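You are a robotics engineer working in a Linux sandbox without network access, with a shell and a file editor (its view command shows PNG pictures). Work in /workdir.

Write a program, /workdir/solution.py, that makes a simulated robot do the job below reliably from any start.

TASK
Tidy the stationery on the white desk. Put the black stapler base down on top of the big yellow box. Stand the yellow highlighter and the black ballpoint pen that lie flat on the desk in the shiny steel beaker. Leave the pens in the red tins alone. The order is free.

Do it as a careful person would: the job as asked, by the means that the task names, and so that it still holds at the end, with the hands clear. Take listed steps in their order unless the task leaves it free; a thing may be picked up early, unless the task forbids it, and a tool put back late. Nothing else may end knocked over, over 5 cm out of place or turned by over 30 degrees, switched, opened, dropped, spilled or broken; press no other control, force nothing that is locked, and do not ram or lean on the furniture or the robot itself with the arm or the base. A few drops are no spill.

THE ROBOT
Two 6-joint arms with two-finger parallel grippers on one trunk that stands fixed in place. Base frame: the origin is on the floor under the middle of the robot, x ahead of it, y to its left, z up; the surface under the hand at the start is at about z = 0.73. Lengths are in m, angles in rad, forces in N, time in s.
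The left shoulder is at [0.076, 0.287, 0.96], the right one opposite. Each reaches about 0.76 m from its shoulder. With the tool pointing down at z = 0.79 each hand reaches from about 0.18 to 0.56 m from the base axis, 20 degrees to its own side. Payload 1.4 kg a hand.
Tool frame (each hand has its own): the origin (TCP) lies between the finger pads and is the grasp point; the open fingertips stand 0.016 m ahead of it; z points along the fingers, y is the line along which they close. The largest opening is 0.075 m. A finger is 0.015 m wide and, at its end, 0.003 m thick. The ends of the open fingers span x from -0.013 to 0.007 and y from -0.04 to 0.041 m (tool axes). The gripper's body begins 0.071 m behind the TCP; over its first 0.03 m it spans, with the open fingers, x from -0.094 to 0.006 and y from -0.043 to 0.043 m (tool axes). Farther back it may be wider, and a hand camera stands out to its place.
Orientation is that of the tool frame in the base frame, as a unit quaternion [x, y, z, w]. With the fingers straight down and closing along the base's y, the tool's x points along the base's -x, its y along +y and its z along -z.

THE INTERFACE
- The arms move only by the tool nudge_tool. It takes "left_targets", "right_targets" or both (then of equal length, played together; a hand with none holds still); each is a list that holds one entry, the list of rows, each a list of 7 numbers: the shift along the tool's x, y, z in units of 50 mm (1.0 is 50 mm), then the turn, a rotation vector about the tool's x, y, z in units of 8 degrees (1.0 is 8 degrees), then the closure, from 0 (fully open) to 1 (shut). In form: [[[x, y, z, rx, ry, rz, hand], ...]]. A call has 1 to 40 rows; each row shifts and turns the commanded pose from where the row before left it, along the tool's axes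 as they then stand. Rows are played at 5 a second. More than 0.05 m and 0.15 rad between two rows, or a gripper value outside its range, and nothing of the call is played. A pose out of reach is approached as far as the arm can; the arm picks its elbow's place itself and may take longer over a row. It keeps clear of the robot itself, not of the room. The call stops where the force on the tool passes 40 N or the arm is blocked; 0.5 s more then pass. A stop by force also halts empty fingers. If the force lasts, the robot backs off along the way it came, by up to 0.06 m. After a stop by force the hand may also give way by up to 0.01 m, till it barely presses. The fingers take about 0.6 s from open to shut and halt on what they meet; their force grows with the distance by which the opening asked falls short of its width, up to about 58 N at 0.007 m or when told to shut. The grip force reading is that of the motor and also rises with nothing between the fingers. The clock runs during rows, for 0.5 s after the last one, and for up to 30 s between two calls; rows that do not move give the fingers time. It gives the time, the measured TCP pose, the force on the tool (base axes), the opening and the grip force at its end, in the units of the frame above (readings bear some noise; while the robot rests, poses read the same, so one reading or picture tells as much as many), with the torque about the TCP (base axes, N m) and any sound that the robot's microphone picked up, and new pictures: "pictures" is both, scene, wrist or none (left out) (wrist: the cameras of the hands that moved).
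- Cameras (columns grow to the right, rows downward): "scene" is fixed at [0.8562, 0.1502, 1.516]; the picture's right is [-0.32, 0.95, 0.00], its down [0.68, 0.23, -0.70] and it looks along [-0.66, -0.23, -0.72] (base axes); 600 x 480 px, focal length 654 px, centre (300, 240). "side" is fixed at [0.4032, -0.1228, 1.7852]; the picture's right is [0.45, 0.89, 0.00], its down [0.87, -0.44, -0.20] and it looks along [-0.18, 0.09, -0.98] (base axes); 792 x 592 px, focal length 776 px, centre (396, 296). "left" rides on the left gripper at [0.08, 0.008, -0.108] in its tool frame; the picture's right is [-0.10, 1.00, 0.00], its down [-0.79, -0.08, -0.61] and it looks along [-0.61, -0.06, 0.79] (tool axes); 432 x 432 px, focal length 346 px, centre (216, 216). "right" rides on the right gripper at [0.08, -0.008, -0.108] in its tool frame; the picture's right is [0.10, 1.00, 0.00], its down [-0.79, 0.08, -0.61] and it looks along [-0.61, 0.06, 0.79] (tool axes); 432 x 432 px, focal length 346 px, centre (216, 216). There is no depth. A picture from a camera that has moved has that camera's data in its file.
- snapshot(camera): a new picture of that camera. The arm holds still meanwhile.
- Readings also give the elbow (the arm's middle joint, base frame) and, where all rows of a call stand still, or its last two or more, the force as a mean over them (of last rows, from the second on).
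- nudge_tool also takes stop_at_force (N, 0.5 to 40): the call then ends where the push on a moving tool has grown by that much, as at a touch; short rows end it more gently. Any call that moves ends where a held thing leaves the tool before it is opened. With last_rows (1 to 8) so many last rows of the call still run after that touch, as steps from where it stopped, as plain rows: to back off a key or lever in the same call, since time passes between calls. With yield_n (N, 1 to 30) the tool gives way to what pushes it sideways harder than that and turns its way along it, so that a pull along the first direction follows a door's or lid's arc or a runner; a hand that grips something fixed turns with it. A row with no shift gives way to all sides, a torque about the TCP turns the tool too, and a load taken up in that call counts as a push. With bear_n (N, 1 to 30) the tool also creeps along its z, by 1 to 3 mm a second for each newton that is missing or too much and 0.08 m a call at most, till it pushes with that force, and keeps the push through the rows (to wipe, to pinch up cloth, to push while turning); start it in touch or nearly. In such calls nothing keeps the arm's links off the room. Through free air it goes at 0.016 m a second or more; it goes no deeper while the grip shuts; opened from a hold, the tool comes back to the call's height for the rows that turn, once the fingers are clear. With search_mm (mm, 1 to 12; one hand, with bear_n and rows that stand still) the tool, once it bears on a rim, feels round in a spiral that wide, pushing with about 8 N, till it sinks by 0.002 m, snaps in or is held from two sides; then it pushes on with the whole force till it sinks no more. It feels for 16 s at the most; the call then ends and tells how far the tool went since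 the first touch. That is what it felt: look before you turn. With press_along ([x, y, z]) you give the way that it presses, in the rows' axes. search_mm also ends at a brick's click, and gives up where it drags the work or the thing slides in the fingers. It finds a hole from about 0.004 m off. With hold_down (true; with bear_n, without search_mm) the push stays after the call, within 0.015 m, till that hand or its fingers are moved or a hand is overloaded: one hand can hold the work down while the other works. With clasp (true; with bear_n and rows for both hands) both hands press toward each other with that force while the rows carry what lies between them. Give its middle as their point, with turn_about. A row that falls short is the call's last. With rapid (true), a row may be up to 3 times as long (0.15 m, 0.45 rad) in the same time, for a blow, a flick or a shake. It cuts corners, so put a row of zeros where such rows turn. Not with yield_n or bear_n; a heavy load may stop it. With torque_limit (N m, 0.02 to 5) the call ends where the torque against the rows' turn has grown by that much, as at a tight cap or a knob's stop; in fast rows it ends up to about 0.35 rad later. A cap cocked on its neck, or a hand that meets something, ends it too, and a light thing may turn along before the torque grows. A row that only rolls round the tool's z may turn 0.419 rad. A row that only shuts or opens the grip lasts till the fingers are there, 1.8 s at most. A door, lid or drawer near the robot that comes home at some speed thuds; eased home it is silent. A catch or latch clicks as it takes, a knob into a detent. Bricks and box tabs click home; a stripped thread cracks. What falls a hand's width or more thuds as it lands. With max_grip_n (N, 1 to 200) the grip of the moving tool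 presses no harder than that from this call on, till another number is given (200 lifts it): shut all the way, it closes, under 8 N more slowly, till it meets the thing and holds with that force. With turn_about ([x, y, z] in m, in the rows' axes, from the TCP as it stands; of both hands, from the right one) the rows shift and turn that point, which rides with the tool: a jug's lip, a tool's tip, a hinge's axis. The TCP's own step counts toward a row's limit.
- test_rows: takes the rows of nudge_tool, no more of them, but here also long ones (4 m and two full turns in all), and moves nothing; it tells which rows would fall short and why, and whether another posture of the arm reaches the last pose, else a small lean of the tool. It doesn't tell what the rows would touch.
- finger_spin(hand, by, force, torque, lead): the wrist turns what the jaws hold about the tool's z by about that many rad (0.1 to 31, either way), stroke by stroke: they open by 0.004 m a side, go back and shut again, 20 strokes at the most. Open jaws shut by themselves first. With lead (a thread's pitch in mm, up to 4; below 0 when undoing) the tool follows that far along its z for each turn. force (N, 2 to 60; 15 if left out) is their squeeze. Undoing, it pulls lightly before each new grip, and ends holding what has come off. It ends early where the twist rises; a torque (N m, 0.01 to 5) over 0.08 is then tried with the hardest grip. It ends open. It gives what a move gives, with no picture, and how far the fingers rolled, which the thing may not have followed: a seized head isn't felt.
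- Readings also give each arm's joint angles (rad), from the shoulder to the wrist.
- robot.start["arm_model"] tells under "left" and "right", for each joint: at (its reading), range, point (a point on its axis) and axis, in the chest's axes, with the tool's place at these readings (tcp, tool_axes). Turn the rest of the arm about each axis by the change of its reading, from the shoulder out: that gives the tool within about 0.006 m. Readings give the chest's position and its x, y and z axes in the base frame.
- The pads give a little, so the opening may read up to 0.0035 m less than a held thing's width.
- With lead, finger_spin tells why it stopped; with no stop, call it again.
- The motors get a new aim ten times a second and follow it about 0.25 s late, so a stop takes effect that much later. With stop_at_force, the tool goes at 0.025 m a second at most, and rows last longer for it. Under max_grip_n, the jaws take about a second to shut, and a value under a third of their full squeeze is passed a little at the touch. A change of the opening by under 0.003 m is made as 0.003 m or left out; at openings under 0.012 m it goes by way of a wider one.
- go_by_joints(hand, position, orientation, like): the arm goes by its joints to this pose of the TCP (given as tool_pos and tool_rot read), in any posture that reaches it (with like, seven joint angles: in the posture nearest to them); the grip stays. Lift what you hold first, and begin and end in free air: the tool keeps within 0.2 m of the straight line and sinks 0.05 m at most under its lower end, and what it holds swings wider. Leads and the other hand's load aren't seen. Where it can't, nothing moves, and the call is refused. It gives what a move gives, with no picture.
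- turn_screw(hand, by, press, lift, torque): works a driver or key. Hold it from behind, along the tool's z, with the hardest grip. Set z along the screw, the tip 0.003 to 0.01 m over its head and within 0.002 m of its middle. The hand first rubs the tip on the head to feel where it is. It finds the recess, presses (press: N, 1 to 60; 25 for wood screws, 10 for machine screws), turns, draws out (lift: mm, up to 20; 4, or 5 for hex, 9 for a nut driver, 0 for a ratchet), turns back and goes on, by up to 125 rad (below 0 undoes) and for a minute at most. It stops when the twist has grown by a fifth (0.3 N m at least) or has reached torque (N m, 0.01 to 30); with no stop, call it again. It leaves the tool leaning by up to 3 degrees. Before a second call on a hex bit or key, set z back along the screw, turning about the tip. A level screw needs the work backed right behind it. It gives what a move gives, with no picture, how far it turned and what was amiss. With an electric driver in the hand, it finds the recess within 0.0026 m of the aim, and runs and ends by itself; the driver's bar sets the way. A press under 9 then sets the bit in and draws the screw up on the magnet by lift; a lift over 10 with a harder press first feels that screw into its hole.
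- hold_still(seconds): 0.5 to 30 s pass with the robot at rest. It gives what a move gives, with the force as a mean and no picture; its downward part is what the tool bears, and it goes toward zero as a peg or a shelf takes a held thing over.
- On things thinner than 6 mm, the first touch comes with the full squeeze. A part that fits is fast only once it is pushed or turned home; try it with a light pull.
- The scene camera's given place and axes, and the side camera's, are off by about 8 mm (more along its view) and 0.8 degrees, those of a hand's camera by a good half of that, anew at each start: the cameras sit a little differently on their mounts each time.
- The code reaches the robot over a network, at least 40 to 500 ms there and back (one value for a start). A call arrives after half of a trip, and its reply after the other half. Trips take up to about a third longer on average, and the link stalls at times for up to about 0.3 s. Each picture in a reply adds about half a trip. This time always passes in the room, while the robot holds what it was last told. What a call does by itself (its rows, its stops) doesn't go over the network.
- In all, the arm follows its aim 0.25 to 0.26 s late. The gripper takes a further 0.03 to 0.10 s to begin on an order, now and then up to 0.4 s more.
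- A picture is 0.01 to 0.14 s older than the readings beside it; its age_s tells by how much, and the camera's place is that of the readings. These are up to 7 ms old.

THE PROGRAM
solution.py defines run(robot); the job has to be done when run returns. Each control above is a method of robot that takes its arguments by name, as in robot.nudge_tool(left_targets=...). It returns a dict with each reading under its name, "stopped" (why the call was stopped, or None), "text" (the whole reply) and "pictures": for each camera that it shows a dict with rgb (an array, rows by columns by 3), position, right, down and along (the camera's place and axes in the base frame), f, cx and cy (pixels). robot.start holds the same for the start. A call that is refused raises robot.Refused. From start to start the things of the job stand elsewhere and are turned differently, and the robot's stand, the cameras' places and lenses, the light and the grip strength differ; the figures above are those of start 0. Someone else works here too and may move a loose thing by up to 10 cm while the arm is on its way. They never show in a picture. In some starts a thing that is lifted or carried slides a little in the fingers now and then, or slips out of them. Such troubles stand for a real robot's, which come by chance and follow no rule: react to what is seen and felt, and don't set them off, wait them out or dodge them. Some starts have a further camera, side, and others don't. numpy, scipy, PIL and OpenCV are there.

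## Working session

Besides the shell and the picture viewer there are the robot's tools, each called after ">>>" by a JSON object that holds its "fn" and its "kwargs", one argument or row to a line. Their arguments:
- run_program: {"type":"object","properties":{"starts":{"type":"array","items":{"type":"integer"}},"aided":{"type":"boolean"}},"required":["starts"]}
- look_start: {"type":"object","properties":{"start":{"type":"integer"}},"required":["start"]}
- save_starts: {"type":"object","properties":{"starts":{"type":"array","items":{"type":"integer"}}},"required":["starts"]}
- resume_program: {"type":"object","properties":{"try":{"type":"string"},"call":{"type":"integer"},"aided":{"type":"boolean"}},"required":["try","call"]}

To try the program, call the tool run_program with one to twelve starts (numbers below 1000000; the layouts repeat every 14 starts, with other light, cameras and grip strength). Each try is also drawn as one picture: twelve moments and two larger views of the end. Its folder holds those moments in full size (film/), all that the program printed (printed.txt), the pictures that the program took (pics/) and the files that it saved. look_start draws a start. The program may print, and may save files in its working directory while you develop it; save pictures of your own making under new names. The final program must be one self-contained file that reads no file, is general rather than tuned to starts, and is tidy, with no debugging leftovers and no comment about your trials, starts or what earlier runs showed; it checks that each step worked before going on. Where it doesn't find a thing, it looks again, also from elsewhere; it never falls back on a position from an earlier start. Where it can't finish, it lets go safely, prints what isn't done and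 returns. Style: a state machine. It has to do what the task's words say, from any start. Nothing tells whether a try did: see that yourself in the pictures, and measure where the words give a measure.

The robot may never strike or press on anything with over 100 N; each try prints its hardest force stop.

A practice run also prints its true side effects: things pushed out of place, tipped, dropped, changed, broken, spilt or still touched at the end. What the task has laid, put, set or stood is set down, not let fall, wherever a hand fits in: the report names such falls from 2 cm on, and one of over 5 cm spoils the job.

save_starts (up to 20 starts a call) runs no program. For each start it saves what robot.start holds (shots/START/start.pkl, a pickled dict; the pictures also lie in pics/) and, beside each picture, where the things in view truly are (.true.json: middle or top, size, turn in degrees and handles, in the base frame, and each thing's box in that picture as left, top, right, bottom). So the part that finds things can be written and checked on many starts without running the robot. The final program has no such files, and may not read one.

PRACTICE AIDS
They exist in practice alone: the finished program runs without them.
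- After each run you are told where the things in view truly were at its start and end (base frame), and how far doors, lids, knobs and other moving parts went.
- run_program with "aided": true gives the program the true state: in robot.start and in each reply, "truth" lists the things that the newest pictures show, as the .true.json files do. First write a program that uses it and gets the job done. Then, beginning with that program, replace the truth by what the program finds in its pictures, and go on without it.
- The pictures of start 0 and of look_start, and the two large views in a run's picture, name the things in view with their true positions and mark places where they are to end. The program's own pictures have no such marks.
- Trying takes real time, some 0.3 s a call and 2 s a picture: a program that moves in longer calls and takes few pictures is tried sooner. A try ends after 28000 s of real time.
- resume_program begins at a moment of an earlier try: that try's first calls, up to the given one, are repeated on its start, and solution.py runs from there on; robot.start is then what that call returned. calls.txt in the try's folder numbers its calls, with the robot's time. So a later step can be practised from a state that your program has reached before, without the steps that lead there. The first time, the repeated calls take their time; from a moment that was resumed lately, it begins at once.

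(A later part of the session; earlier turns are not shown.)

```bash
cd /workdir && cat src/p6_job.py
```

```text
# ---------------------------------------------------------------------------- the job

# Poses of the left tool (x, y, z, yaw and tilt in degrees); the right one mirrors them.
PARKED = (0.21, 0.49, 0.99, 35, -5)
TOUR = np.array([(0.46, 0.26, 0.97, 0, -8), (0.42, 0.26, 0.97, -75, 0), (0.42, 0.14, 0.94, -90, 15),
                 (0.3, 0.12, 0.93, -15, -25), (0.4, 0.06, 0.96, 45, -5), (0.3, 0.06, 0.98, -10, 0),
                 (0.28, 0.2, 0.99, 0, 0)])
DETOURS = (0, 0, 0, 0, 0), (0.02, 0.1, 0, 15, -5), (-0.04, 0.03, 0.01, -15, -10)
ORDER = HIGHLIGHTER, BALLPOINT, STAPLER
MOST_GRASPS, MOST_SEARCHES, MOST_CORRECTIONS, MOST_TROUBLES = 6, 3, 5, 15
STUCK = 0.014


def station(arm, x, y, z, yaw, tilt):
    return Pose(np.array([x, y * arm.side, z]),
                about_z(yaw * DEGREE * arm.side) @ about_y(tilt * DEGREE) @ FINGERS_DOWN)


class Job:
    """The state machine: each state is a method that returns the next state."""

    def __init__(self, robot):
        self.driver = Driver(robot)
        self.rig = self.driver.rig
        self.desk = None
        self.views = []                          # taken since the last change on the desk
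        self.thing = self.arm = self.stop = None
        self.source = self.held = None           # the held thing's pose on the desk and in the tool
        self.released = set()
        self.grasps, self.searches = Counter(), Counter()
        self.surveys = self.corrections = self.troubles = 0

    # -- moving

    def go(self, arm, goal, opening=None):
        """Takes a hand, and what it holds, to a pose, clear of what is on the desk."""
        driver, joints = self.driver, arm.joints(goal)
        if joints is None:
            raise Trouble(f'the {arm.name} hand cannot reach its goal')
        load = (self.thing, self.held) if self.held else None
        path = plan_path(self.desk, arm, driver.joints(arm.name), joints, driver.opening(arm.name), load)
        driver.travel(arm.name, path, STEADY if load else BRISK, opening)

    def rise(self, height):
        """Lifts the working hand straight up, as far as it can go."""
        tool = self.driver.tool(self.arm.name)
        for part in (1, 0.7, 0.4):
            goal = tool.shifted(UP * height * part)
            if self.arm.leeway(self.arm.joints(goal)) > 0:
                self.driver.ease(self.arm.name, goal, GENTLE)
                break

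    def sink(self, goal, pace, opening=None):
        """Lowers the working hand to a pose, and gives how far above it the hand has stayed."""
        self.driver.ease(self.arm.name, goal, pace, opening)
        print('  sink', ((self.driver.tool(self.arm.name).at - goal.at) * 1000).round())
        return self.driver.tool(self.arm.name).at[2] - goal.at[2]

    def draw_back(self):
        self.rise(np.clip(self.stop.hover.at[2] - self.driver.tool(self.arm.name).at[2], 0.01, 0.14))

    def let_go(self):
        self.held = None
        opening = FULL_OPENING if self.thing is STAPLER else self.thing.size[1] + PEN_RELEASE
        self.driver.grip(self.arm.name, max(opening, self.driver.asked[self.arm.name]))

    def park(self, arm):
        if length(self.driver.tool(arm.name).at - station(arm, *PARKED).at) > 0.03:
            self.go(arm, station(arm, *PARKED), FULL_OPENING)

    # -- looking

    def tour(self, arm, count):
        """Adds the hand's views of its side of the desk, from other places each time."""
        for pose in TOUR + DETOURS[count % len(DETOURS)]:
            with suppress(Trouble):
                self.driver.play(arm.name, [station(arm, *pose)], BRISK, FULL_OPENING)
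            self.views += self.driver.look(arm.name)
        with suppress(Trouble):
            self.driver.play(arm.name, [station(arm, *PARKED)], BRISK)

    def look_closely(self, arm, goal):
        """Adds the hand's view of the top of the box or the beaker."""
        if goal.name in self.desk.poses:
            top = self.desk.poses[goal.name].at + UP * (goal.size[2] / 2 + 0.015)
            tool = plan_vantage(self.desk, arm, top)
            if tool:
                self.go(arm, tool, FULL_OPENING)
                self.views += self.driver.look(arm.name)

    def look(self):
        return self.driver.look(self.arm.name, *self.rig.fixed)

    # -- checking

    def movement(self, thing, views):
        """Notes where a thing is now and gives how far it moved; None if it is no longer there."""
        result = locate(thing, views, self.desk.poses, self.desk.bare)
        print('  movement', thing.name, result.pose.at.round(3), f'{result.in_sight:.2f} {result.quality:.2f}')
        if result.sure:
            return self.desk.note(thing, result.pose)
        return None if result.refuted else 0

    def take_stock(self, views):
        """Notes where all the things are, and forgets those that are no longer where they were."""
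        desk, poses = self.desk, self.desk.poses
        for name, thing in THINGS.items():
            if not (thing in PENS and desk.done(thing)):
                result = locate(thing, views, poses, desk.bare)
                print('  stock', name, result and (f'{result.pose.at.round(3)} {result.in_sight:.2f} {result.quality:.2f}'))
                if result and result.sure:
                    desk.note(thing, result.pose)
                elif result and result.refuted:
                    poses.pop(name, None)
            expected = desk.done(thing) or name not in poses and (thing in self.released or self.searches[thing])
            if thing in PENS and expected and BEAKER.name in poses:
                pose = find_standing(thing, poses[BEAKER.name], views)
                if pose:
                    poses[name] = pose

    def holding(self):
        return 0.55 * self.thing.size[1] < self.driver.opening(self.arm.name) < 1.2 * self.thing.size[1] + 0.002

    def check_grip(self):
        if not self.holding():
            raise Trouble(f'the {self.thing.name} is not in the hand')

    def correct(self, state):
        """Goes back to an earlier state, but not for ever."""
        self.corrections += 1
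        if self.corrections > MOST_CORRECTIONS:
            raise Trouble(f'the hand does not get in line with the {self.thing.name}')
        return state

    # -- states

    def survey(self):
        """Looks at the desk from many sides, and calibrates the arms and cameras on it."""
        for hand, arm in self.rig.arms.items():
            with suppress(Trouble):
                self.driver.play(hand, [station(arm, *PARKED)], BRISK)
        self.views += self.driver.look(*self.rig.fixed)
        for arm in self.rig.arms.values():
            self.tour(arm, self.surveys)
        self.surveys += 1
        poses = calibrate(self.rig, self.views)
        if len(poses) < len(THINGS) and self.surveys < len(DETOURS):
            return self.survey
        self.desk, self.views = Desk(poses, self.views), []
        return self.inspect

    def inspect(self):
        """With both hands out of the way, sees how things stand."""
        for arm in self.rig.arms.values():
            self.park(arm)
        views, self.views = self.views + self.driver.look(*self.rig.fixed), []
        self.take_stock(views)
        return self.choose

    def choose(self):
        """Picks the next thing, the hand for it and the grasp."""
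        desk = self.desk
        for thing in ORDER:
            if desk.done(thing) or self.grasps[thing] >= MOST_GRASPS:
                continue
            if thing.name in desk.poses and goal_of(thing).name in desk.poses:
                plan = plan_grasp(desk, self.rig.arms.values(), thing)
                print('  plan', thing.name, plan and f'{plan[0].name} {plan[1].cost:.1f}')
                if plan:
                    self.thing, (self.arm, self.stop) = thing, plan
                    self.grasps[thing] += 1
                    self.corrections = 0
                    return self.approach
            elif self.searches[thing] < MOST_SEARCHES:
                self.thing = thing
                return self.search
        return self.finish

    def search(self):
        """Looks for what is missing with the hands' cameras."""
        for arm in self.rig.arms.values():
            self.look_closely(arm, goal_of(self.thing))
            self.park(arm)
            self.tour(arm, self.searches[self.thing] + 1)
        self.searches[self.thing] += 1
        return self.inspect

    def approach(self):
        self.go(self.arm, self.stop.hover, FULL_OPENING)
        return self.descend

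    def descend(self):
        """Goes down round the thing in stages, and before each next one sees that it's still there."""
        thing = self.thing
        grasp = self.desk.poses[thing.name].inverse().then(self.stop.tool)
        opening, lowest = (FULL_OPENING, 0) if thing is STAPLER else (PEN_OPENING, -0.003)
        for heights, leeway in (((), 0.015), ((0.05,), 0.008), ((0.018, lowest), 0.008)):
            tool = self.desk.poses[thing.name].then(grasp)
            for height in heights:
                if self.sink(tool.shifted(UP * height), GENTLE if height > 0.02 else SLOW, opening) > STUCK:
                    raise Trouble(f'the hand does not get down to the {thing.name}')
            way = self.movement(thing, self.look())
            if way is None:
                raise Trouble(f'the {thing.name} is no longer there')
            if way > leeway:
                self.draw_back()
                return self.correct(self.aim_anew)
        return self.take

    def aim_anew(self):
        """Plans the grasp again for a thing that has been moved."""
        plan = None
        if self.movement(self.thing, self.look()) is not None:
            plan = plan_grasp(self.desk, [self.arm], self.thing)
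        print('  plan', plan and f'{plan[1].cost:.1f}')
        if not plan or plan[1].cost > self.stop.cost + 4:
            return self.inspect
        self.stop = plan[1]
        return self.approach

    def take(self):
        driver, hand = self.driver, self.arm.name
        driver.grip(hand, 0)
        print('  closed', driver.opening(hand))
        self.check_grip()
        self.source = self.desk.poses[self.thing.name]
        self.held = pinched(driver.tool(hand).inverse().then(self.source))
        self.rise(0.04)
        self.check_grip()
        return self.carry

    def plan_stop(self):
        joints = self.driver.joints(self.arm.name)
        stop = plan_release(self.desk, self.arm, self.thing, self.held, joints, WORST_COST)
        if not stop:
            raise Trouble(f'there is no way to put down the {self.thing.name}')
        self.stop = stop if self.thing is STAPLER else way_in(self.desk, self.arm, self.thing, self.held, stop)

    def carry(self):
        """Brings the thing over its goal, and there looks at both of them again."""
        thing = self.thing
        self.plan_stop()
        self.go(self.arm, self.stop.hover)
        self.check_grip()
        views, tool = self.look(), self.driver.tool(self.arm.name)
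        self.held = fit_held(thing, tool, self.held, views)
        self.desk.poses[thing.name] = tool.then(self.held)
        if self.movement(goal_of(thing), views) is None:
            raise Trouble(f'the {goal_of(thing).name} is no longer there')
        self.plan_stop()
        step = tool.inverse().then(self.stop.hover)
        print(f'  release cost {self.stop.cost:.1f}', self.stop.away.round(3))
        if length(step.at) > 0.03 or length(turn_of(step.axes)) > 0.3:
            return self.correct(self.carry)
        return self.lower

    def lower(self):
        """Sets the thing down in stages, and sees that nothing is in its way."""
        thing, stop = self.thing, self.stop
        if thing is STAPLER:
            shifts = [UP * 0.016, UP * -0.004]
        else:
            shifts = [stop.away, stop.away - UP * 0.008, *np.linspace(stop.away - UP * 0.04, 0, 4)]
        for shift in shifts:
            lag = self.sink(stop.tool.shifted(shift), SLOW)
            self.check_grip()
            if lag > STUCK:
                if thing is STAPLER or shift[2] + lag > 0.035:
                    raise Trouble(f'the {thing.name} has met something')
                break
        self.desk.poses[thing.name] = self.driver.tool(self.arm.name).then(self.held)
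        if (self.movement(goal_of(thing), self.look()) or 0) > 0.015:
            self.draw_back()
            return self.correct(self.carry)
        return self.release

    def release(self):
        """Lets go, draws back, and takes a look at the result."""
        thing = self.thing
        self.released.add(thing)
        try:
            self.let_go()
            self.rise(max(self.stop.away[2], 0.07))
            self.look_closely(self.arm, goal_of(thing))
            self.park(self.arm)
        finally:
            del self.desk.poses[thing.name]
        return self.inspect

    def put_back(self):
        """Lays the held thing down where it was taken from."""
        tool = self.source.then(self.held.inverse())
        self.stop = Stop(0, tool, HOVER)
        self.go(self.arm, tool.shifted(UP * 0.04))
        for height in (0.016, -0.002):
            if self.sink(tool.shifted(UP * height), SLOW) > STUCK:
                break
        self.desk.poses[self.thing.name], self.held = self.source, None
        return self.recover

    def recover(self):
        """After trouble, gets the working hand empty and free."""
        self.views = []
        if self.held:
            self.driver.grip(self.arm.name, 0)
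            if self.holding():
                self.draw_back()
                return self.put_back
            self.desk.poses.pop(self.thing.name, None)
        if self.arm:
            self.let_go()
            self.draw_back()
        return self.inspect

    def give_up(self):
        """Leaves the hand empty and raised, as far as that can still be done."""
        steps = [self.put_back] if self.held else []
        for step in steps + [self.let_go, self.draw_back] if self.arm else []:
            with suppress(Trouble):
                step()
        return self.finish

    def finish(self):
        for thing in ORDER:
            if not self.desk.done(thing):
                where = 'on' if thing is STAPLER else 'in'
                print(f'Not done: the {thing.name} is not seen {where} the {goal_of(thing).name}.')


def run(robot):
    job = Job(robot)
    state = job.survey
    while state:
        print(state.__name__)
        try:
            state = state()
        except Trouble as trouble:
            print(f'Trouble: {trouble}.')
            job.troubles += 1
            state = job.recover if job.troubles < MOST_TROUBLES else job.give_up
```

```bash
cd /workdir && cat src/p1_geometry.py src/p2_vision.py
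```

```text
"""Tidy the desk: the stapler onto the yellow box, both loose pens into the steel beaker.

The program surveys the desk, calibrates its arms and cameras on the things that it sees, and
then runs a state machine that picks, carries, sets down and checks one thing after the other.
Lengths are in m, angles in rad, and places in the robot's base frame unless said otherwise.
"""
from collections import Counter
from contextlib import suppress
from dataclasses import dataclass
from functools import lru_cache
from itertools import product
from typing import NamedTuple

import cv2
import numpy as np
from scipy.spatial.transform import Rotation, Slerp

# ---------------------------------------------------------------------------- geometry

DESK = 0.73
UP = np.array([0.0, 0.0, 1.0])
DEGREE = np.pi / 180


def about_x(angle):
    c, s = np.cos(angle), np.sin(angle)
    return np.array([[1, 0, 0], [0, c, -s], [0, s, c]])


def about_y(angle):
    c, s = np.cos(angle), np.sin(angle)
    return np.array([[c, 0, s], [0, 1, 0], [-s, 0, c]])


def about_z(angle):
    c, s = np.cos(angle), np.sin(angle)
    return np.array([[c, -s, 0], [s, c, 0], [0, 0, 1]])


def about(vector):
    return cv2.Rodrigues(np.asarray(vector, float))[0]


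def turn_of(axes):
    return Rotation.from_matrix(axes).as_rotvec()


def heading(vector):
    return np.arctan2(vector[1], vector[0])


def length(vector):
    return np.linalg.norm(vector, axis=-1)


class Pose(NamedTuple):
    """A frame: its origin and its axes (as columns) in the frame above it."""
    at: np.ndarray
    axes: np.ndarray

    def outer(self, points):
        return points @ self.axes.T + self.at

    def inner(self, points):
        return (points - self.at) @ self.axes

    def then(self, other):
        return Pose(self.outer(other.at), self.axes @ other.axes)

    def inverse(self):
        return Pose(-self.at @ self.axes, self.axes.T)

    def shifted(self, shift):
        return Pose(self.at + shift, self.axes)

    def slid(self, step):
        """Moved over the desk by (x, y, turn about the vertical)."""
        return Pose(self.at + [step[0], step[1], 0], about_z(step[2]) @ self.axes)


def block(xs, ys, zs):
    return np.array(list(product(xs, ys, zs)), float)


def ring(radius, height, count=48):
    angles = np.linspace(0, 2 * np.pi, count, endpoint=False)
    return np.c_[radius * np.cos(angles), radius * np.sin(angles), np.full(count, height)]


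def tube(*sections):
    """Points of a body along x, from oval sections (x, half width, half height, middle z)."""
    circle = ring(1, 0, 16)
    return np.vstack([np.c_[np.full(16, x), circle[:, 0] * wide, z + circle[:, 1] * high]
                      for x, wide, high, z in sections])


def solve(errors, start, spread, tolerance, rounds=4, trust=1.0):
    """Robust least squares for unknowns that lie about `spread` from zero."""
    guess = np.array(start, float)
    for _ in range(rounds):
        now = errors(guess)
        slope = np.stack([(errors(guess + step) - now) / 1e-3 for step in np.diag(spread * 1e-3)], 1)
        weighted = slope.T * trust / (tolerance ** 2 + now ** 2)
        guess -= spread * np.linalg.solve(weighted @ slope + np.eye(len(guess)),
                                          weighted @ now + guess / spread)
    return guess


# ---------------------------------------------------------------------------- the things

@dataclass(frozen=True, eq=False)
class Thing:
    """A thing of the job. Its frame lies in its middle, x along it and z up as it stands."""
    name: str
    tone: str
    size: np.ndarray
    points: np.ndarray

    def lying(self, x, y, yaw, floor=DESK):
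        return Pose(np.array([x, y, floor + self.size[2] / 2]), about_z(yaw))


def pen_shape(*sections):
    return tube(*[(x, radius, radius, 0) for x, radius in sections])


BOX = Thing('yellow box', 'yellow', np.array([0.16, 0.1, 0.05]),
            block((-0.0794, 0.0794), (-0.0495, 0.0495), (-0.025, 0.0245)))
STAPLER = Thing('stapler', 'dark', np.array([0.15, 0.038, 0.056]), np.vstack([
    *[block((-x, x), (-y, y), (-0.028, -0.021))
      for x, y in ((0.074, 0.0085), (0.071, 0.015), (0.0645, 0.018))],
    tube((-0.069, 0.008, 0.0055, 0.0175), (-0.062, 0.0165, 0.0115, 0.02), (-0.03, 0.019, 0.013, 0.02),
         (0.021, 0.0187, 0.013, 0.014), (0.067, 0.0174, 0.012, 0.004), (0.073, 0.012, 0.009, 0.0))]))
BEAKER = Thing('beaker', 'dark', np.array([0.076, 0.076, 0.11]), ring(0.038, 0.0555))
HIGHLIGHTER = Thing('highlighter', 'yellow', np.array([0.115, 0.017, 0.017]),
                    pen_shape((-0.0566, 0.0028), (-0.0444, 0.0074), (0.056, 0.0086)))
BALLPOINT = Thing('ballpoint pen', 'dark', np.array([0.14, 0.009, 0.01]),
                  pen_shape((-0.069, 0.0015), (-0.056, 0.004), (0.0, 0.0045), (0.069, 0.0043)))
BOX_TOP = DESK + BOX.size[2]
BEAKER_FLOOR, BEAKER_RIM = DESK + 0.005, DESK + BEAKER.size[2]
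PENS = HIGHLIGHTER, BALLPOINT
THINGS = {thing.name: thing for thing in (BOX, STAPLER, BEAKER, HIGHLIGHTER, BALLPOINT)}


# ---------------------------------------------------------------------------- the arms

FULL_OPENING = 0.075
FINGERS_DOWN = np.diag([-1.0, 1.0, -1.0])
TOOL_IN_WRIST = np.array([[0, 0, 1.0], [0, 1, 0], [-1, 0, 0]])
TCP_FROM_WRIST = np.array([0.0441, 0, 0.1663])
SHOULDER_OUT, UPPER_ARM, FOREARM, WRIST = 0.02, 0.264, np.array([0.245, 0, 0.06]), 0.074
FINGER = np.vstack([block((-0.013, 0.007), (0, 0.003), (0.016,)),
                    block((-0.03, 0.006), (0, 0.008), (-0.01,)),
                    block((-0.092, 0.006), (0, 0.027), (-0.058, -0.075))])
PALM = block((-0.094, 0.006), (-0.043, 0.043), (-0.071, -0.095))
HAND_CAMERA = np.array([0.087, 0, -0.118])

# What may be amiss with an arm: its joints' zeros, its place, its camera's place and aim.
ARM_SPREAD = np.r_[np.array([0.6, 0.6, 0.8, 3.5, 3.5, 3.5]) * DEGREE, [0.006] * 3,
                   [0.007] * 3, [0.3 * DEGREE] * 3]


def fingers(opening):
    """The corners of both fingers in the tool frame."""
    return [(FINGER + [0, opening / 2, 0]) * [1, side, 1] for side in (1, -1)]


class Arm:
    """An arm's kinematics, both as its motors read and as corrected by the calibration."""

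    def __init__(self, name, start):
        model = start['arm_model'][name]
        self.name = name
        self.side = 1 if name == 'left' else -1
        self.base = np.r_[model['point'][0][:2], 0] + start['chest position']
        self.low, self.high = np.delete(model['range'], 2, 0).T
        self.usual = self.read_joints(Pose(self.base + [0.34, -0.1 * self.side, -0.14], FINGERS_DOWN))
        self.calibrate(np.zeros(len(ARM_SPREAD)))

    def calibrate(self, faults):
        """Takes on the faults; the arm's own place is off by faults[6:9] in its usual posture."""
        self.faults = faults
        self.zeros = faults[:6]
        self.shift = (faults[6:9] + self.read_pose(self.usual).at
                      - self.read_pose(self.usual + self.zeros).at)

    def chain(self, joints):
        """The tool's pose, and the shoulder, elbow, forearm's end, wrist and wrist motor."""
        swing = about_z(-self.side * joints[0])
        pitch = joints[1] + joints[2] - np.pi / 2
        hand = swing @ about_y(pitch + joints[3])
        shoulder = self.base + swing[:, 0] * SHOULDER_OUT
        elbow = shoulder + swing @ about_y(joints[1])[:, 2] * UPPER_ARM
        cuff = elbow + swing @ about_y(pitch) @ FOREARM
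        wrist = cuff + hand[:, 0] * WRIST
        axes = (hand @ about_z(self.side * (joints[4] - np.pi / 2))
                @ about_x(-self.side * joints[5]) @ TOOL_IN_WRIST)
        return (Pose(wrist + axes @ TCP_FROM_WRIST, axes),
                np.array([shoulder, elbow, cuff, wrist, wrist + hand[:, 2] * 0.065]))

    def read_pose(self, joints):
        return self.chain(joints)[0]

    def read_joints(self, pose):
        """The joint angles (elbow up) at which the motors read this pose, or None."""
        wrist = pose.at - pose.axes @ TCP_FROM_WRIST - self.base
        swing = heading(wrist)
        hand = about_z(-swing) @ pose.axes @ TOOL_IN_WRIST.T
        pitch = np.arctan2(-hand[2, 0], hand[0, 0])
        out = np.hypot(*wrist[:2]) - SHOULDER_OUT - WRIST * np.cos(pitch)
        up = wrist[2] + WRIST * np.sin(pitch)
        span, forearm = np.hypot(out, up), np.hypot(FOREARM[0], FOREARM[2])
        if not 0.1 < span < UPPER_ARM + forearm:
            return None
        lean = np.arctan2(out, up) - np.arccos(
            (UPPER_ARM ** 2 + span ** 2 - forearm ** 2) / (2 * UPPER_ARM * span))
        slope = (np.arctan2(UPPER_ARM * np.cos(lean) - up, out - UPPER_ARM * np.sin(lean))
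                 + np.arctan2(FOREARM[2], FOREARM[0]))
        return np.array([-self.side * swing, lean, slope - lean + np.pi / 2, pitch - slope,
                         self.side * np.arcsin(np.clip(hand[1, 0], -1, 1)) + np.pi / 2,
                         -self.side * np.arctan2(-hand[1, 2], hand[1, 1])])

    def pose(self, joints):
        """Where the tool truly is at these readings."""
        return self.read_pose(joints + self.zeros).shifted(self.shift)

    def joints(self, pose):
        """The readings at which the tool truly has this pose, or None."""
        joints = self.read_joints(pose.shifted(-self.shift))
        return None if joints is None else joints - self.zeros

    def leeway(self, joints):
        """How far the posture is from a joint's end and from the stretched elbow."""
        if joints is None:
            return -1.0
        return min(np.min(joints - self.low), np.min(self.high - joints), joints[2] - 0.45)

    def body(self, joints):
        """The tool's true pose, and the arm as capsules (one end, other end, radius)."""
        tool, knots = self.chain(joints + self.zeros)
        tool = tool.shifted(self.shift)
        shoulder, elbow, cuff, wrist, motor = knots + self.shift
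        barrel, camera = tool.outer(np.array([[-0.044, 0, -0.1], HAND_CAMERA]))
        return tool, [(shoulder, elbow, 0.05), (elbow, cuff, 0.055), (cuff, motor, 0.04),
                      (wrist, motor, 0.04), (wrist, barrel, 0.035), (barrel, camera, 0.019)]


# ---------------------------------------------------------------------------- seeing

FIXED_SPREAD = np.r_[[0.008] * 3, [0.6 * DEGREE] * 3]
CELL = 0.002
GRID = np.stack(np.meshgrid(np.arange(0.08, 0.84, CELL), np.arange(-0.6, 0.64, CELL),
                            indexing='ij'), -1)
WITHIN_REACH = (abs(GRID[..., 0] - 0.46) < 0.26) & (abs(GRID[..., 1] - 0.02) < 0.5)


def ramp(values, zero, one):
    return np.clip((values - zero) / (one - zero), 0, 1)


def sample(image, pixels):
    xs, ys = np.moveaxis(pixels.astype(np.float32), -1, 0)
    return cv2.remap(image, xs, ys, cv2.INTER_LINEAR).reshape(xs.shape)


def cell_of(points):
    cells = np.round((points[..., :2] - GRID[0, 0]) / CELL).astype(int)
    return tuple(np.moveaxis(np.clip(cells, 0, np.array(GRID.shape[:2]) - 1), -1, 0))


class Camera(NamedTuple):
    frame: Pose
    focal: float
    middle: np.ndarray

    def depth(self, points):
        return self.frame.inner(points)[..., 2]

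    def project(self, points):
        local = self.frame.inner(points)
        return local[..., :2] / np.maximum(local[..., 2:], 0.01) * self.focal + self.middle


class Rig:
    """The calibration of both arms and of the fixed cameras."""

    def __init__(self, start):
        self.arms = {name: Arm(name, start) for name in ('left', 'right')}
        self.fixed = {name: np.zeros(6) for name in start['pictures'] if name not in self.arms}

    def faults(self, name):
        return self.arms[name].faults if name in self.arms else self.fixed[name]

    def spread(self, name):
        return ARM_SPREAD if name in self.arms else FIXED_SPREAD

    def calibrate(self, name, faults):
        if name in self.arms:
            self.arms[name].calibrate(faults)
        else:
            self.fixed[name] = faults


class View:
    """A picture, with the arms' postures and openings at the time."""

    def __init__(self, rig, name, picture, postures):
        self.rig, self.name, self.postures = rig, name, postures
        axes = np.array([picture[key] for key in ('right', 'down', 'along')]).T
        self.given = Pose(np.array(picture['position']), Rotation.from_matrix(axes).as_matrix())
        if name in rig.arms:
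            self.given = rig.arms[name].read_pose(postures[name][0]).inverse().then(self.given)
        self.lens = picture['f'], np.array([picture['cx'], picture['cy']]) - 0.5
        rgb = cv2.GaussianBlur(np.asarray(picture['rgb'], np.float32), (0, 0), 0.6)
        red, green, blue = cv2.split(rgb)
        self.grey = (red + green + blue) / 3
        self.tones = {'yellow': (red + green) / 2 - blue, 'dark': -self.grey}
        self.yellow = ramp((np.minimum(red, green) - blue) / (np.maximum(red, green) + 15), 0.25, 0.4)
        self.coloured = ramp(np.ptp(rgb, axis=2) / (rgb.max(2) + 15), 0.22, 0.32)
        self.refresh()

    def mounted(self):
        """The calibrated camera in its tool's frame or, if it is fixed, in the base frame."""
        faults = self.rig.faults(self.name)[-6:]
        return Camera(Pose(self.given.at + faults[:3], about(faults[3:]) @ self.given.axes), *self.lens)

    def aimed(self):
        camera = self.mounted()
        if self.name not in self.rig.arms:
            return camera
        tool = self.rig.arms[self.name].pose(self.postures[self.name][0])
        return camera._replace(frame=tool.then(camera.frame))

    def refresh(self):
        """Brings the camera and the mask of what the robot hides up to the calibration."""
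        self.camera = self.aimed()
        self.clear = np.ones(self.grey.shape, np.float32)
        for name, (joints, opening) in self.postures.items():
            tool, capsules = self.rig.arms[name].body(joints)
            for part in (*fingers(opening), PALM):
                self.cover(self.clear, tool.outer(part), 0.003 if name == self.name else 0.01)
            if name != self.name:
                for one, other, radius in capsules:
                    self.cover(self.clear, np.array([one, other]), radius + 0.005)
        pixels = self.camera.project(np.dstack([GRID[::4, ::4], np.full(GRID[::4, ::4].shape[:2], DESK)]))
        bright = sample(cv2.blur(self.grey, (5, 5)) * self.clear, pixels)
        bright = cv2.erode(cv2.dilate(bright, np.ones((15, 15))), np.ones((9, 9)))
        self.desk_grey = cv2.resize(bright, GRID.shape[1::-1]) + 10

    def cover(self, mask, points, margin):
        """Clears the mask over the hull of these points, widened by the margin."""
        points = points[self.camera.depth(points) > 0.02]
        if len(points):
            rim = ring(margin, 0, 8) @ self.camera.frame.axes.T
            pixels = self.camera.project((points[:, None] + rim).reshape(-1, 3))
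            cv2.fillConvexPoly(mask, cv2.convexHull(np.round(pixels).astype(np.int32)), 0)

    def without(self, bodies):
        """The mask of what neither the robot nor these bodies (sets of points) hide."""
        mask = self.clear.copy()
        for points in bodies:
            self.cover(mask, points, 0.003)
        return mask

    def plan(self, height, mask):
        """The picture laid on a level plane: maps of seen, dark, yellow and other than desk."""
        pixels = self.camera.project(np.dstack([GRID, np.full(GRID.shape[:2], height)]))
        seen = (sample(mask, pixels) > 0.99).astype(np.float32)
        coloured = sample(self.coloured, pixels)
        dark = ramp(sample(self.grey, pixels) / self.desk_grey, 0.7, 0.5) * (1 - coloured) * seen
        return {'seen': seen, 'dark': dark, 'yellow': sample(self.yellow, pixels),
                'other': np.maximum(dark, coloured)}


def bulk(thing, pose):
    """The points of all that a thing hides."""
    foot = ring(0.028, -0.055) if thing is BEAKER else thing.points[:0]
    return pose.outer(np.vstack([thing.points, foot]))


def stencil(thing):
    """Groups of level points: those that show the thing, and those that show what is round it."""
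    if thing is BEAKER:
        return ([half[:, :2] for half in np.split(ring(0.033, 0, 32), 2)],
                [half[:, :2] for half in np.split(ring(0.042, 0, 32), 2)])
    long, wide = thing.size[:2] / 2
    across = np.linspace(-1, 1, 3) * max(wide - 0.007, 0.001)
    along = np.linspace(-1, 1, 18) * (long - 0.007)
    inside = [block(part, across, [0])[:, :2] for part in np.split(along, 3)]
    beside, beyond = wide + (0.02 if thing is STAPLER else 0.01), long + 0.015
    around = [block(along, [beside], [0]), block(along, [-beside], [0]),
              block([-beyond, beyond], [-beside, 0, beside], [0])]
    return inside, [group[:, :2] for group in around]


def spot(thing, view, mask, floor=DESK, where=WITHIN_REACH):
    """The likeliest poses of a thing in one picture, each with a score of up to 1."""
    heights = {BEAKER.name: [0.11], BOX.name: [0.005, 0.045], STAPLER.name: [0.003, 0.04]}.get(
        thing.name, [thing.size[2] / 2])
    plans = [view.plan(floor + height, mask) for height in heights]
    maps = {key: np.min([plan[key] for plan in plans], 0) for key in plans[0]}
    if thing is STAPLER:
        maps['dark'] = cv2.morphologyEx(maps['dark'], cv2.MORPH_CLOSE, np.ones((7, 7)))
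    own = 'other' if thing is BEAKER else thing.tone
    foreign = 'other' if thing is BALLPOINT and floor == DESK else own
    seen = maps['seen']
    match, apart = seen * (2 * maps[own] - 1), seen * (1 - 2 * maps[foreign])
    cells = np.flatnonzero(where & WITHIN_REACH & (seen > 0 if thing is BEAKER else match > 0))
    if not len(cells):
        return []
    inside, around = stencil(thing)
    yaws = np.arange(0, np.pi, 5 * DEGREE) if thing is not BEAKER else np.arange(4) * np.pi / 4
    scores = []
    for yaw in yaws:
        parts = []
        for evidence, groups in ((match, inside), (apart, around)):
            for group in groups:
                steps = np.round(group @ about_z(yaw)[:2, :2].T / CELL).astype(int) @ [GRID.shape[1], 1]
                parts.append(evidence.ravel()[steps[:, None] + cells].mean(0))
        scores.append(0.7 * np.mean(parts, 0) + 0.3 * np.min(parts, 0))
    best, yaw = np.max(scores, 0), yaws[np.argmax(scores, 0)]
    places = GRID.reshape(-1, 2)[cells]
    found = []
    while len(found) < 3 and best.max() > 0.15:
        k = best.argmax()
        found.append((best[k], thing.lying(*places[k], yaw[k], floor)))
        best[length(places - places[k]) < 0.04] = -1
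    return found


class Outline(NamedTuple):
    """Points of a thing's outline, and for each the line in the picture on which it was seen."""
    points: np.ndarray
    normals: np.ndarray
    offsets: np.ndarray
    in_sight: float
    found: float

    def errors(self, camera, pose):
        return np.sum(camera.project(pose.outer(self.points)) * self.normals, 1) - self.offsets


def trace(thing, pose, view, mask, reach, count=72):
    """Looks for the thing's edge across its expected outline, up to `reach` to either side."""
    camera = view.camera
    if camera.depth(pose.outer(thing.points)).min() < 0.03:
        return Outline(np.zeros((0, 3)), np.zeros((0, 2)), np.zeros(0), 0, 0)
    corners = camera.project(pose.outer(thing.points))
    hull = cv2.convexHull(corners.astype(np.float32), returnPoints=False)[:, 0]
    ahead = np.roll(hull, -1)
    sides = corners[ahead] - corners[hull]
    normals = sides[:, ::-1] * [1, -1] / length(sides)[:, None]
    bends = np.arccos(np.clip(np.sum(np.roll(normals, 1, 0) * np.roll(normals, -1, 0), 1), -1, 1))
    shares = length(sides) / length(sides).sum() + 0.02 * bends
    marks = np.interp((np.arange(count) + 0.5) / count, np.r_[0, shares.cumsum()] / shares.sum(),
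                      np.arange(len(hull) + 1))
    side, part = marks.astype(int), marks[:, None] % 1
    points = thing.points[hull[side]] * (1 - part) + thing.points[ahead[side]] * part
    normals, pixels = normals[side], camera.project(pose.outer(points))

    span = max(2, int(reach * camera.focal / camera.depth(pose.at)))
    steps = np.arange(-span - 2, span + 3)
    probes = pixels[:, None] + normals[:, None] * steps[:, None]
    tone, grey, clear = (sample(image, probes) for image in (view.tones[thing.tone], view.grey, mask))
    fall = tone[:, :-2] - tone[:, 2:]
    clear = (clear[:, :-2] > 0.99) & (clear[:, 2:] > 0.99)
    strong = clear & (fall > 0.14 * (grey[:, 2:] + 20))
    peaks = strong[:, 1:-1] & (fall[:, 1:-1] >= fall[:, :-2]) & (fall[:, 1:-1] > fall[:, 2:])
    merit = peaks * fall[:, 1:-1] * np.exp(-(steps[2:-2] / span) ** 2)
    rows = np.flatnonzero(merit.max(1) > 0)
    k = merit[rows].argmax(1) + 1
    before, peak, after = (fall[rows, k + step] for step in (-1, 0, 1))
    edge = steps[k + 1] + 0.5 * (before - after) / (before + after - 2 * peak)
    return Outline(points[rows], normals[rows], np.sum(pixels[rows] * normals[rows], 1) + edge,
                   clear[:, span + 1].mean(), np.sum(abs(edge) < 0.6 * span + 0.5) / count)


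class Fit(NamedTuple):
    pose: Pose
    in_sight: float
    found: float

    @property
    def quality(self):
        return self.found / (self.in_sight + 0.05)

    @property
    def evidence(self):
        return self.found - 0.5 * self.in_sight

    @property
    def sure(self):
        return self.quality > 0.68 and self.in_sight > 0.35

    @property
    def refuted(self):
        return self.quality < 0.5 and self.in_sight > 0.6


def fit(thing, pose, sights, move=Pose.slid, spread=(0.02, 0.02, 0.3)):
    """Moves a thing till its outline fits the pictures; `sights` pairs views with masks."""
    step = np.zeros(len(spread))
    for reach in (0.01, 0.006, 0.003):
        outlines = [(view.camera, trace(thing, move(pose, step), view, mask, reach))
                    for view, mask in sights]
        step = solve(lambda trial: np.concatenate([line.errors(camera, move(pose, trial))
                                                   for camera, line in outlines]),
                     step, np.array(spread), reach * 250, rounds=3)
    pose = move(pose, step)
    outlines = [trace(thing, pose, view, mask, 0.003) for view, mask in sights]
    return Fit(pose, sum(line.in_sight for line in outlines), sum(line.found for line in outlines))


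def fit_either_way(thing, pose, sights):
    """Like fit, also trying the thing turned end for end."""
    turns = (0,) if thing is BOX or thing is BEAKER else (0, np.pi)
    return max((fit(thing, pose.slid([0, 0, turn]), sights) for turn in turns),
               key=lambda result: result.found)
```

```bash
cd /workdir && cat src/p3a_survey.py src/p3b_finding.py src/p5_driving.py src/dev_footer.py
```

```text
# ---------------------------------------------------------------------------- calibrating

FINGERTIPS = np.array([[0.0051, side * 0.0397, 0.0143] for side in (1, -1)])


def see_fingertips(views):
    """The pixels at which these pictures of one hand's camera show its open fingertips."""
    camera = Camera(views[0].given, *views[0].lens)
    mean = np.mean([np.minimum(view.grey / np.percentile(view.grey[:200], 75), 1) for view in views], 0)
    tips = []
    for finger in fingers(FULL_OPENING):
        tip = camera.project(finger[[2, 3]].mean(0))
        corner = np.round(tip).astype(int) - [20, 10]
        wedge = np.full((40, 40), 255, np.uint8)
        outline = np.round((camera.project(finger[:8]) - corner) * 16).astype(np.int32)
        cv2.fillConvexPoly(wedge, cv2.convexHull(outline), 0, cv2.LINE_AA, 4)
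        near = cv2.getRectSubPix(mean.astype(np.float32), (140, 140), tuple(corner + 19.5))
        match = cv2.matchTemplate(near, wedge.astype(np.float32), cv2.TM_CCOEFF_NORMED)
        best = cv2.minMaxLoc(cv2.resize(match, None, fx=5, fy=5, interpolation=cv2.INTER_CUBIC))[3]
        tips.append(tip + (np.array(best) - 2) / 5 - 50)
    return np.array(tips)


def agreeing(thing, sights, floor=DESK, where=WITHIN_REACH):
    """Looks for a thing in each picture. Gives the finds that agree best: (worth, view, pose)."""
    finds = []
    for view, mask in sights:
        for score, pose in spot(thing, view, mask, floor, where):
            result = fit_either_way(thing, pose, [(view, mask)])
            finds.append((score + result.quality, view, result.pose))
    finds.sort(key=lambda find: -find[0])
    groups = [[]]
    for _, _, middle in finds:
        group = {}
        for worth, view, pose in finds:
            parallel = thing is BEAKER or abs(pose.axes[:, 0] @ middle.axes[:, 0]) > 0.95
            if worth > 1 and parallel and length(pose.at - middle.at) < 0.07:
                group.setdefault(view, (worth, view, pose))
        groups.append(list(group.values()))
    return max(groups, key=lambda group: sum((worth - 1) ** 2 for worth, _, _ in group[:4]))


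def adjust(rig, poses, outlines, tips, tolerance):
    """Calibrates the rig and moves the things till all outlines and fingertips fit."""
    parts = [*rig.arms, *rig.fixed]
    spreads = [rig.spread(part) for part in parts] + [np.array([0.05, 0.05, 0.3])] * len(poses)
    cuts = np.cumsum([len(spread) for spread in spreads])[:-1]
    views = list(dict.fromkeys(view for view, _, _ in outlines))

    def apply(guess):
        values = np.split(guess, cuts)
        for part, faults in zip(parts, values):
            rig.calibrate(part, faults)
        return {name: pose.slid(step) for (name, pose), step in zip(poses.items(), values[len(parts):])}

    def errors(guess):
        moved = apply(guess)
        cameras = {view: view.aimed() for view in views}
        return np.concatenate(
            [line.errors(cameras[view], moved[name]) for view, name, line in outlines]
            + [np.tile((view.mounted().project(FINGERTIPS) - seen).ravel(), 20) for view, seen in tips])

    start = np.concatenate([rig.faults(part) for part in parts] + [np.zeros(3 * len(poses))])
    return apply(solve(errors, start, np.concatenate(spreads), tolerance, rounds=3, trust=0.05))


def sights_of(thing, views, poses, below=DESK):
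    """The views, each masked where the robot or other things, but those below, may hide this one."""
    others = [bulk(THINGS[name], pose) for name, pose in poses.items()
              if name != thing.name and not (name == BOX.name and below >= BOX_TOP)]
    return [(view, view.without(others)) for view in views]


def calibrate(rig, views):
    """Finds the things in the survey's pictures and calibrates the rig on them."""
    poses, outlines = {}, []
    for name, thing in THINGS.items():
        sights = dict(sights_of(thing, views, {}))
        group = agreeing(thing, list(sights.items()))
        if group:
            poses[name] = group[0][2]
        for _, view, pose in group:
            if pose.axes[:, 0] @ poses[name].axes[:, 0] < 0:
                pose = fit(thing, pose.slid([0, 0, np.pi]), [(view, sights[view])]).pose
            if thing is BEAKER:
                pose = Pose(pose.at, poses[name].axes)
            outlines.append((view, name, trace(thing, pose, view, sights[view], 0.003)))
    tips = []
    for hand in rig.arms:
        own = [view for view in views if view.name == hand]
        tips.append((own[0], see_fingertips(own)))
    for tolerance in (30, 8, 2):
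        poses = adjust(rig, poses, outlines, tips, tolerance)
    for reach in (0.006, 0.003):
        for view in views:
            view.refresh()
        outlines = []
        for name in poses:
            sights = sights_of(THINGS[name], views, poses)
            poses[name] = fit_either_way(THINGS[name], poses[name], sights).pose
            outlines += [(view, name, trace(THINGS[name], poses[name], view, mask, reach))
                         for view, mask in sights]
        poses = adjust(rig, poses, outlines, tips, 1)
    for view in views:
        view.refresh()
    return poses


# ---------------------------------------------------------------------------- finding again

def disc(radius, height, step):
    return np.vstack([ring(r, height, max(1, round(2 * np.pi * r / step)))
                      for r in np.arange(0, radius + 1e-6, step)])


MOUTH, FLOOR = disc(0.033, BEAKER_RIM, 0.003), disc(0.021, BEAKER_FLOOR, 0.007)


def over(box):
    """The cells of the grid that lie over the box."""
    return np.all(abs((GRID - box.at[:2]) @ box.axes[:2, :2]) < BOX.size[:2] / 2, -1)


def on_side(pose, side):
    """The stapler rolled over onto one of its sides."""
    return Pose(pose.at - UP * (STAPLER.size[2] - STAPLER.size[1]) / 2, pose.axes @ about_x(side * np.pi / 2))


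def refit(thing, pose, views, poses):
    """Fits a thing near the pose where it is expected."""
    return fit(thing, pose, sights_of(thing, views, poses, below=pose.at[2]))


def locate(thing, views, poses, bare):
    """The best fit for a thing that lies on the bare part of the desk or on the box, or None."""
    results = []
    floors = [(DESK, bare)]
    if thing in (STAPLER, BALLPOINT) and BOX.name in poses:
        floors.append((BOX_TOP, over(poses[BOX.name])))
    for floor, where in floors:
        sights = sights_of(thing, views, poses, below=floor)
        for _, _, pose in agreeing(thing, sights, floor, where)[:2]:
            guesses = [pose, on_side(pose, 1), on_side(pose, -1)] if thing is STAPLER else [pose]
            fits = [fit_either_way(thing, guess, sights) for guess in guesses]
            results += [one for one in fits if where[cell_of(one.pose.outer(thing.points))].mean() > 0.6]
    if thing.name in poses:
        results.append(refit(thing, poses[thing.name], views, poses))
    return max(results, key=lambda result: result.evidence, default=None)


def lit_top(view, tops):
    """For each of these places, how well the view shows the highlighter's lit top there."""
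    face = view.camera.project(tops[:, None] + ring(0.006, 0, 8))
    shine = np.mean(sample(view.tones[HIGHLIGHTER.tone], face) * sample(view.clear, face), 1)
    return shine / max(shine.max(), 60)


def dark_end(view, beaker, tops, ways):
    """For each of these tops and directions, how well the view shows a dark end beyond the rim."""
    eye, project = view.camera.frame.at, view.camera.project
    shaft = tops[:, None] - ways[:, None] * np.linspace(0.003, 0.03, 10)[:, None]
    across = np.cross(ways, (tops - eye) / length(tops - eye)[:, None])
    broadside = length(across)[:, None] + 1e-6
    middle, *sides = (sample(view.grey, project(shaft + (aside * across / broadside)[:, None]))
                      for aside in (0, 0.008, -0.008))
    beyond = sample(view.grey, project(tops + ways * 0.006 / broadside))
    crossing = shaft + (eye - shaft) * (BEAKER_RIM - shaft[..., 2:]) / (eye[2] - shaft[..., 2:])
    seen = (length(crossing[..., :2] - beaker.at[:2]) > 0.04) * sample(view.clear, project(shaft))
    stripe = np.mean(seen * broadside * ramp(middle / (np.minimum(*sides) + 1), 0.75, 0.5), 1)
    return 1.5 * stripe * ramp(middle[:, 2] / (beyond + 1), 0.8, 0.6)


def find_standing(pen, beaker, views):
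    """The pose of a pen that the views show standing in the beaker, or None."""
    mouths, feet = (np.array(points) for points in zip(*product(MOUTH, FLOOR)))
    ways = (mouths - feet) / length(mouths - feet)[:, None]
    propped = length(mouths[:, :2]) > 0.034 - pen.size[1] * 0.7
    oddness = length(feet[:, :2] - mouths[:, :2] * np.where(propped, -0.2, 1)[:, None])
    tops = beaker.at * [1, 1, 0] + feet + ways * pen.size[0]
    scores = np.array([lit_top(view, tops) if pen is HIGHLIGHTER else dark_end(view, beaker, tops, ways)
                       for view in views])
    best = np.argmax(scores.mean(0) - 4 * oddness * (pen is HIGHLIGHTER))
    print('  standing', pen.name, scores[:, best].round(2))
    if scores[:, best].max() < 0.5:
        return None
    way = ways[best]
    return Pose(tops[best] - way * pen.size[0] / 2, about_z(heading(way)) @ about_y(-np.arcsin(way[2])))


def pinched(held):
    """A thing's pose in the tool frame once the closing fingers have lined it up between them."""
    along = held.axes[:, 0] * [1, 0, 1] / length(held.axes[:, 0] * [1, 0, 1])
    across = np.cross(held.axes[:, 0], along)
    return Pose(held.at * [1, 0, 1], about(across) @ held.axes)


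def fit_held(thing, tool, held, views):
    """Where a held thing sits in the tool frame, now that it may have slid between the fingers."""
    def slide(pose, step):
        moved = Pose(np.array([step[0], 0, step[1]]), about_y(step[2]))
        return tool.then(moved).then(tool.inverse()).then(pose)

    sights = [(view, view.clear) for view in views]
    same = fit(thing, tool.then(held), sights, slide, (0.004, 0.004, 0.05))
    steps = product((-0.015, 0, 0.015), (0.003,), np.arange(-1.2, 1.21, 0.15))
    best = max((fit(thing, slide(tool.then(held), step), sights, slide, (0.01, 0.01, 0.1)) for step in steps),
               key=lambda result: result.evidence)
    print('  held', [f'{tool.inverse().then(r.pose).at.round(3)} {r.in_sight:.2f} {r.quality:.2f}' for r in (same, best)], held.at.round(3))
    if best.sure and best.evidence > same.evidence + 0.12:
        return tool.inverse().then(best.pose)
    return tool.inverse().then(same.pose) if same.sure else held


# ---------------------------------------------------------------------------- driving

BRISK, STEADY, GENTLE, SLOW = 0.036, 0.02, 0.013, 0.008     # m a row, or 3.6 times that in rad


class Trouble(Exception):
    """A step didn't go as planned."""


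class Driver:
    """Moves the arms and takes pictures, and keeps the newest readings."""

    def __init__(self, robot):
        self.robot, self.reading, self.rig = robot, robot.start, Rig(robot.start)
        self.aims = {hand: arm.read_pose(self.joints(hand)) for hand, arm in self.rig.arms.items()}
        self.asked = dict.fromkeys(self.aims, FULL_OPENING)

    def joints(self, hand):
        return np.delete(self.reading[hand + '_joint angles'], 2)

    def opening(self, hand):
        return self.reading[hand + '_width']

    def tool(self, hand):
        return self.rig.arms[hand].pose(self.joints(hand))

    def play(self, hand, aims, pace, opening=None):
        """Leads the commanded pose through these poses, which are given as the motors read."""
        if opening is not None:
            self.asked[hand] = opening
        closure = float(np.clip(1 - self.asked[hand] / FULL_OPENING, 0, 1))
        aims = [self.aims[hand], *aims]
        spans = [max(length(other.at - one.at), length(turn_of(one.axes.T @ other.axes)) / 3.6) + 1e-6
                 for one, other in zip(aims, aims[1:])]
        marks = np.r_[0, np.cumsum(spans)]
        times = np.linspace(0, marks[-1], int(marks[-1] / pace) + 2)
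        places = np.stack([np.interp(times, marks, values) for values in np.transpose([aim.at for aim in aims])], 1)
        turns = Slerp(marks, Rotation.from_matrix([aim.axes for aim in aims]))(times).as_matrix()
        poses = [Pose(*pair) for pair in zip(places, turns)]
        steps = [one.inverse().then(other) for one, other in zip(poses, poses[1:] + poses[-1:])]
        rows = [[*(step.at / 0.05).tolist(), *(turn_of(step.axes) / (8 * DEGREE)).tolist(), closure]
                for step in steps]
        for first in range(0, len(rows), 40):
            try:
                self.reading = self.robot.nudge_tool(**{hand + '_targets': [rows[first:first + 40]]})
            except self.robot.Refused as refusal:
                self.aims[hand] = poses[first]
                raise Trouble(f'a move of the {hand} hand was refused: {refusal}')
            if self.reading['stopped'] or 'out of reach' in self.reading['text']:
                self.aims[hand] = self.rig.arms[hand].read_pose(self.joints(hand))
                raise Trouble(f"the {hand} hand was stopped: {self.reading['stopped'] or 'out of reach'}")
        self.aims[hand] = aims[-1]

    def travel(self, hand, path, pace, opening=None):
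        """Goes through these postures."""
        self.play(hand, [self.rig.arms[hand].read_pose(joints) for joints in path], pace, opening)

    def ease(self, hand, goal, pace, opening=None):
        """Goes straight to a true pose, allowing for how far the arm trails its command."""
        arm, aim = self.rig.arms[hand], self.aims[hand]
        joints = arm.joints(goal)
        if joints is None:
            raise Trouble(f'the {hand} hand cannot reach its goal')
        wanted, now = arm.read_pose(joints), arm.read_pose(self.joints(hand))
        lag = aim.at - now.at
        lag *= min(1, 0.012 / (length(lag) + 1e-9))
        self.play(hand, [Pose(wanted.at + lag, aim.axes @ now.axes.T @ wanted.axes)], pace, opening)

    def grip(self, hand, opening):
        """Moves the fingers alone and waits for them."""
        self.play(hand, [self.aims[hand]], SLOW, opening)
        self.reading = self.robot.hold_still(seconds=0.6)

    def look(self, *cameras):
        """New views from these cameras."""
        postures = {hand: (self.joints(hand), self.opening(hand)) for hand in self.rig.arms}
        return [View(self.rig, name, self.robot.snapshot(camera=name)['pictures'][name], postures)
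                for name in cameras]


# ---- dev only
import pickle, traceback
_run = run


class _Rec:
    def __init__(self, robot):
        self._r, self.start, self.Refused, self.log = robot, robot.start, robot.Refused, []

    def __getattr__(self, name):
        def call(**kw):
            r = getattr(self._r, name)(**kw)
            self.log.append((name, kw, r))
            return r
        return call


def run(robot):
    rec = _Rec(robot)
    import sys
    out, sys.stdout = sys.stdout, open('dev.txt', 'w')
    try:
        _run(rec)
    except Exception:
        traceback.print_exc(file=sys.stdout)
    finally:
        sys.stdout.close()
        sys.stdout = out
        pickle.dump((robot.start, rec.log), open('rec.pkl', 'wb'))
```

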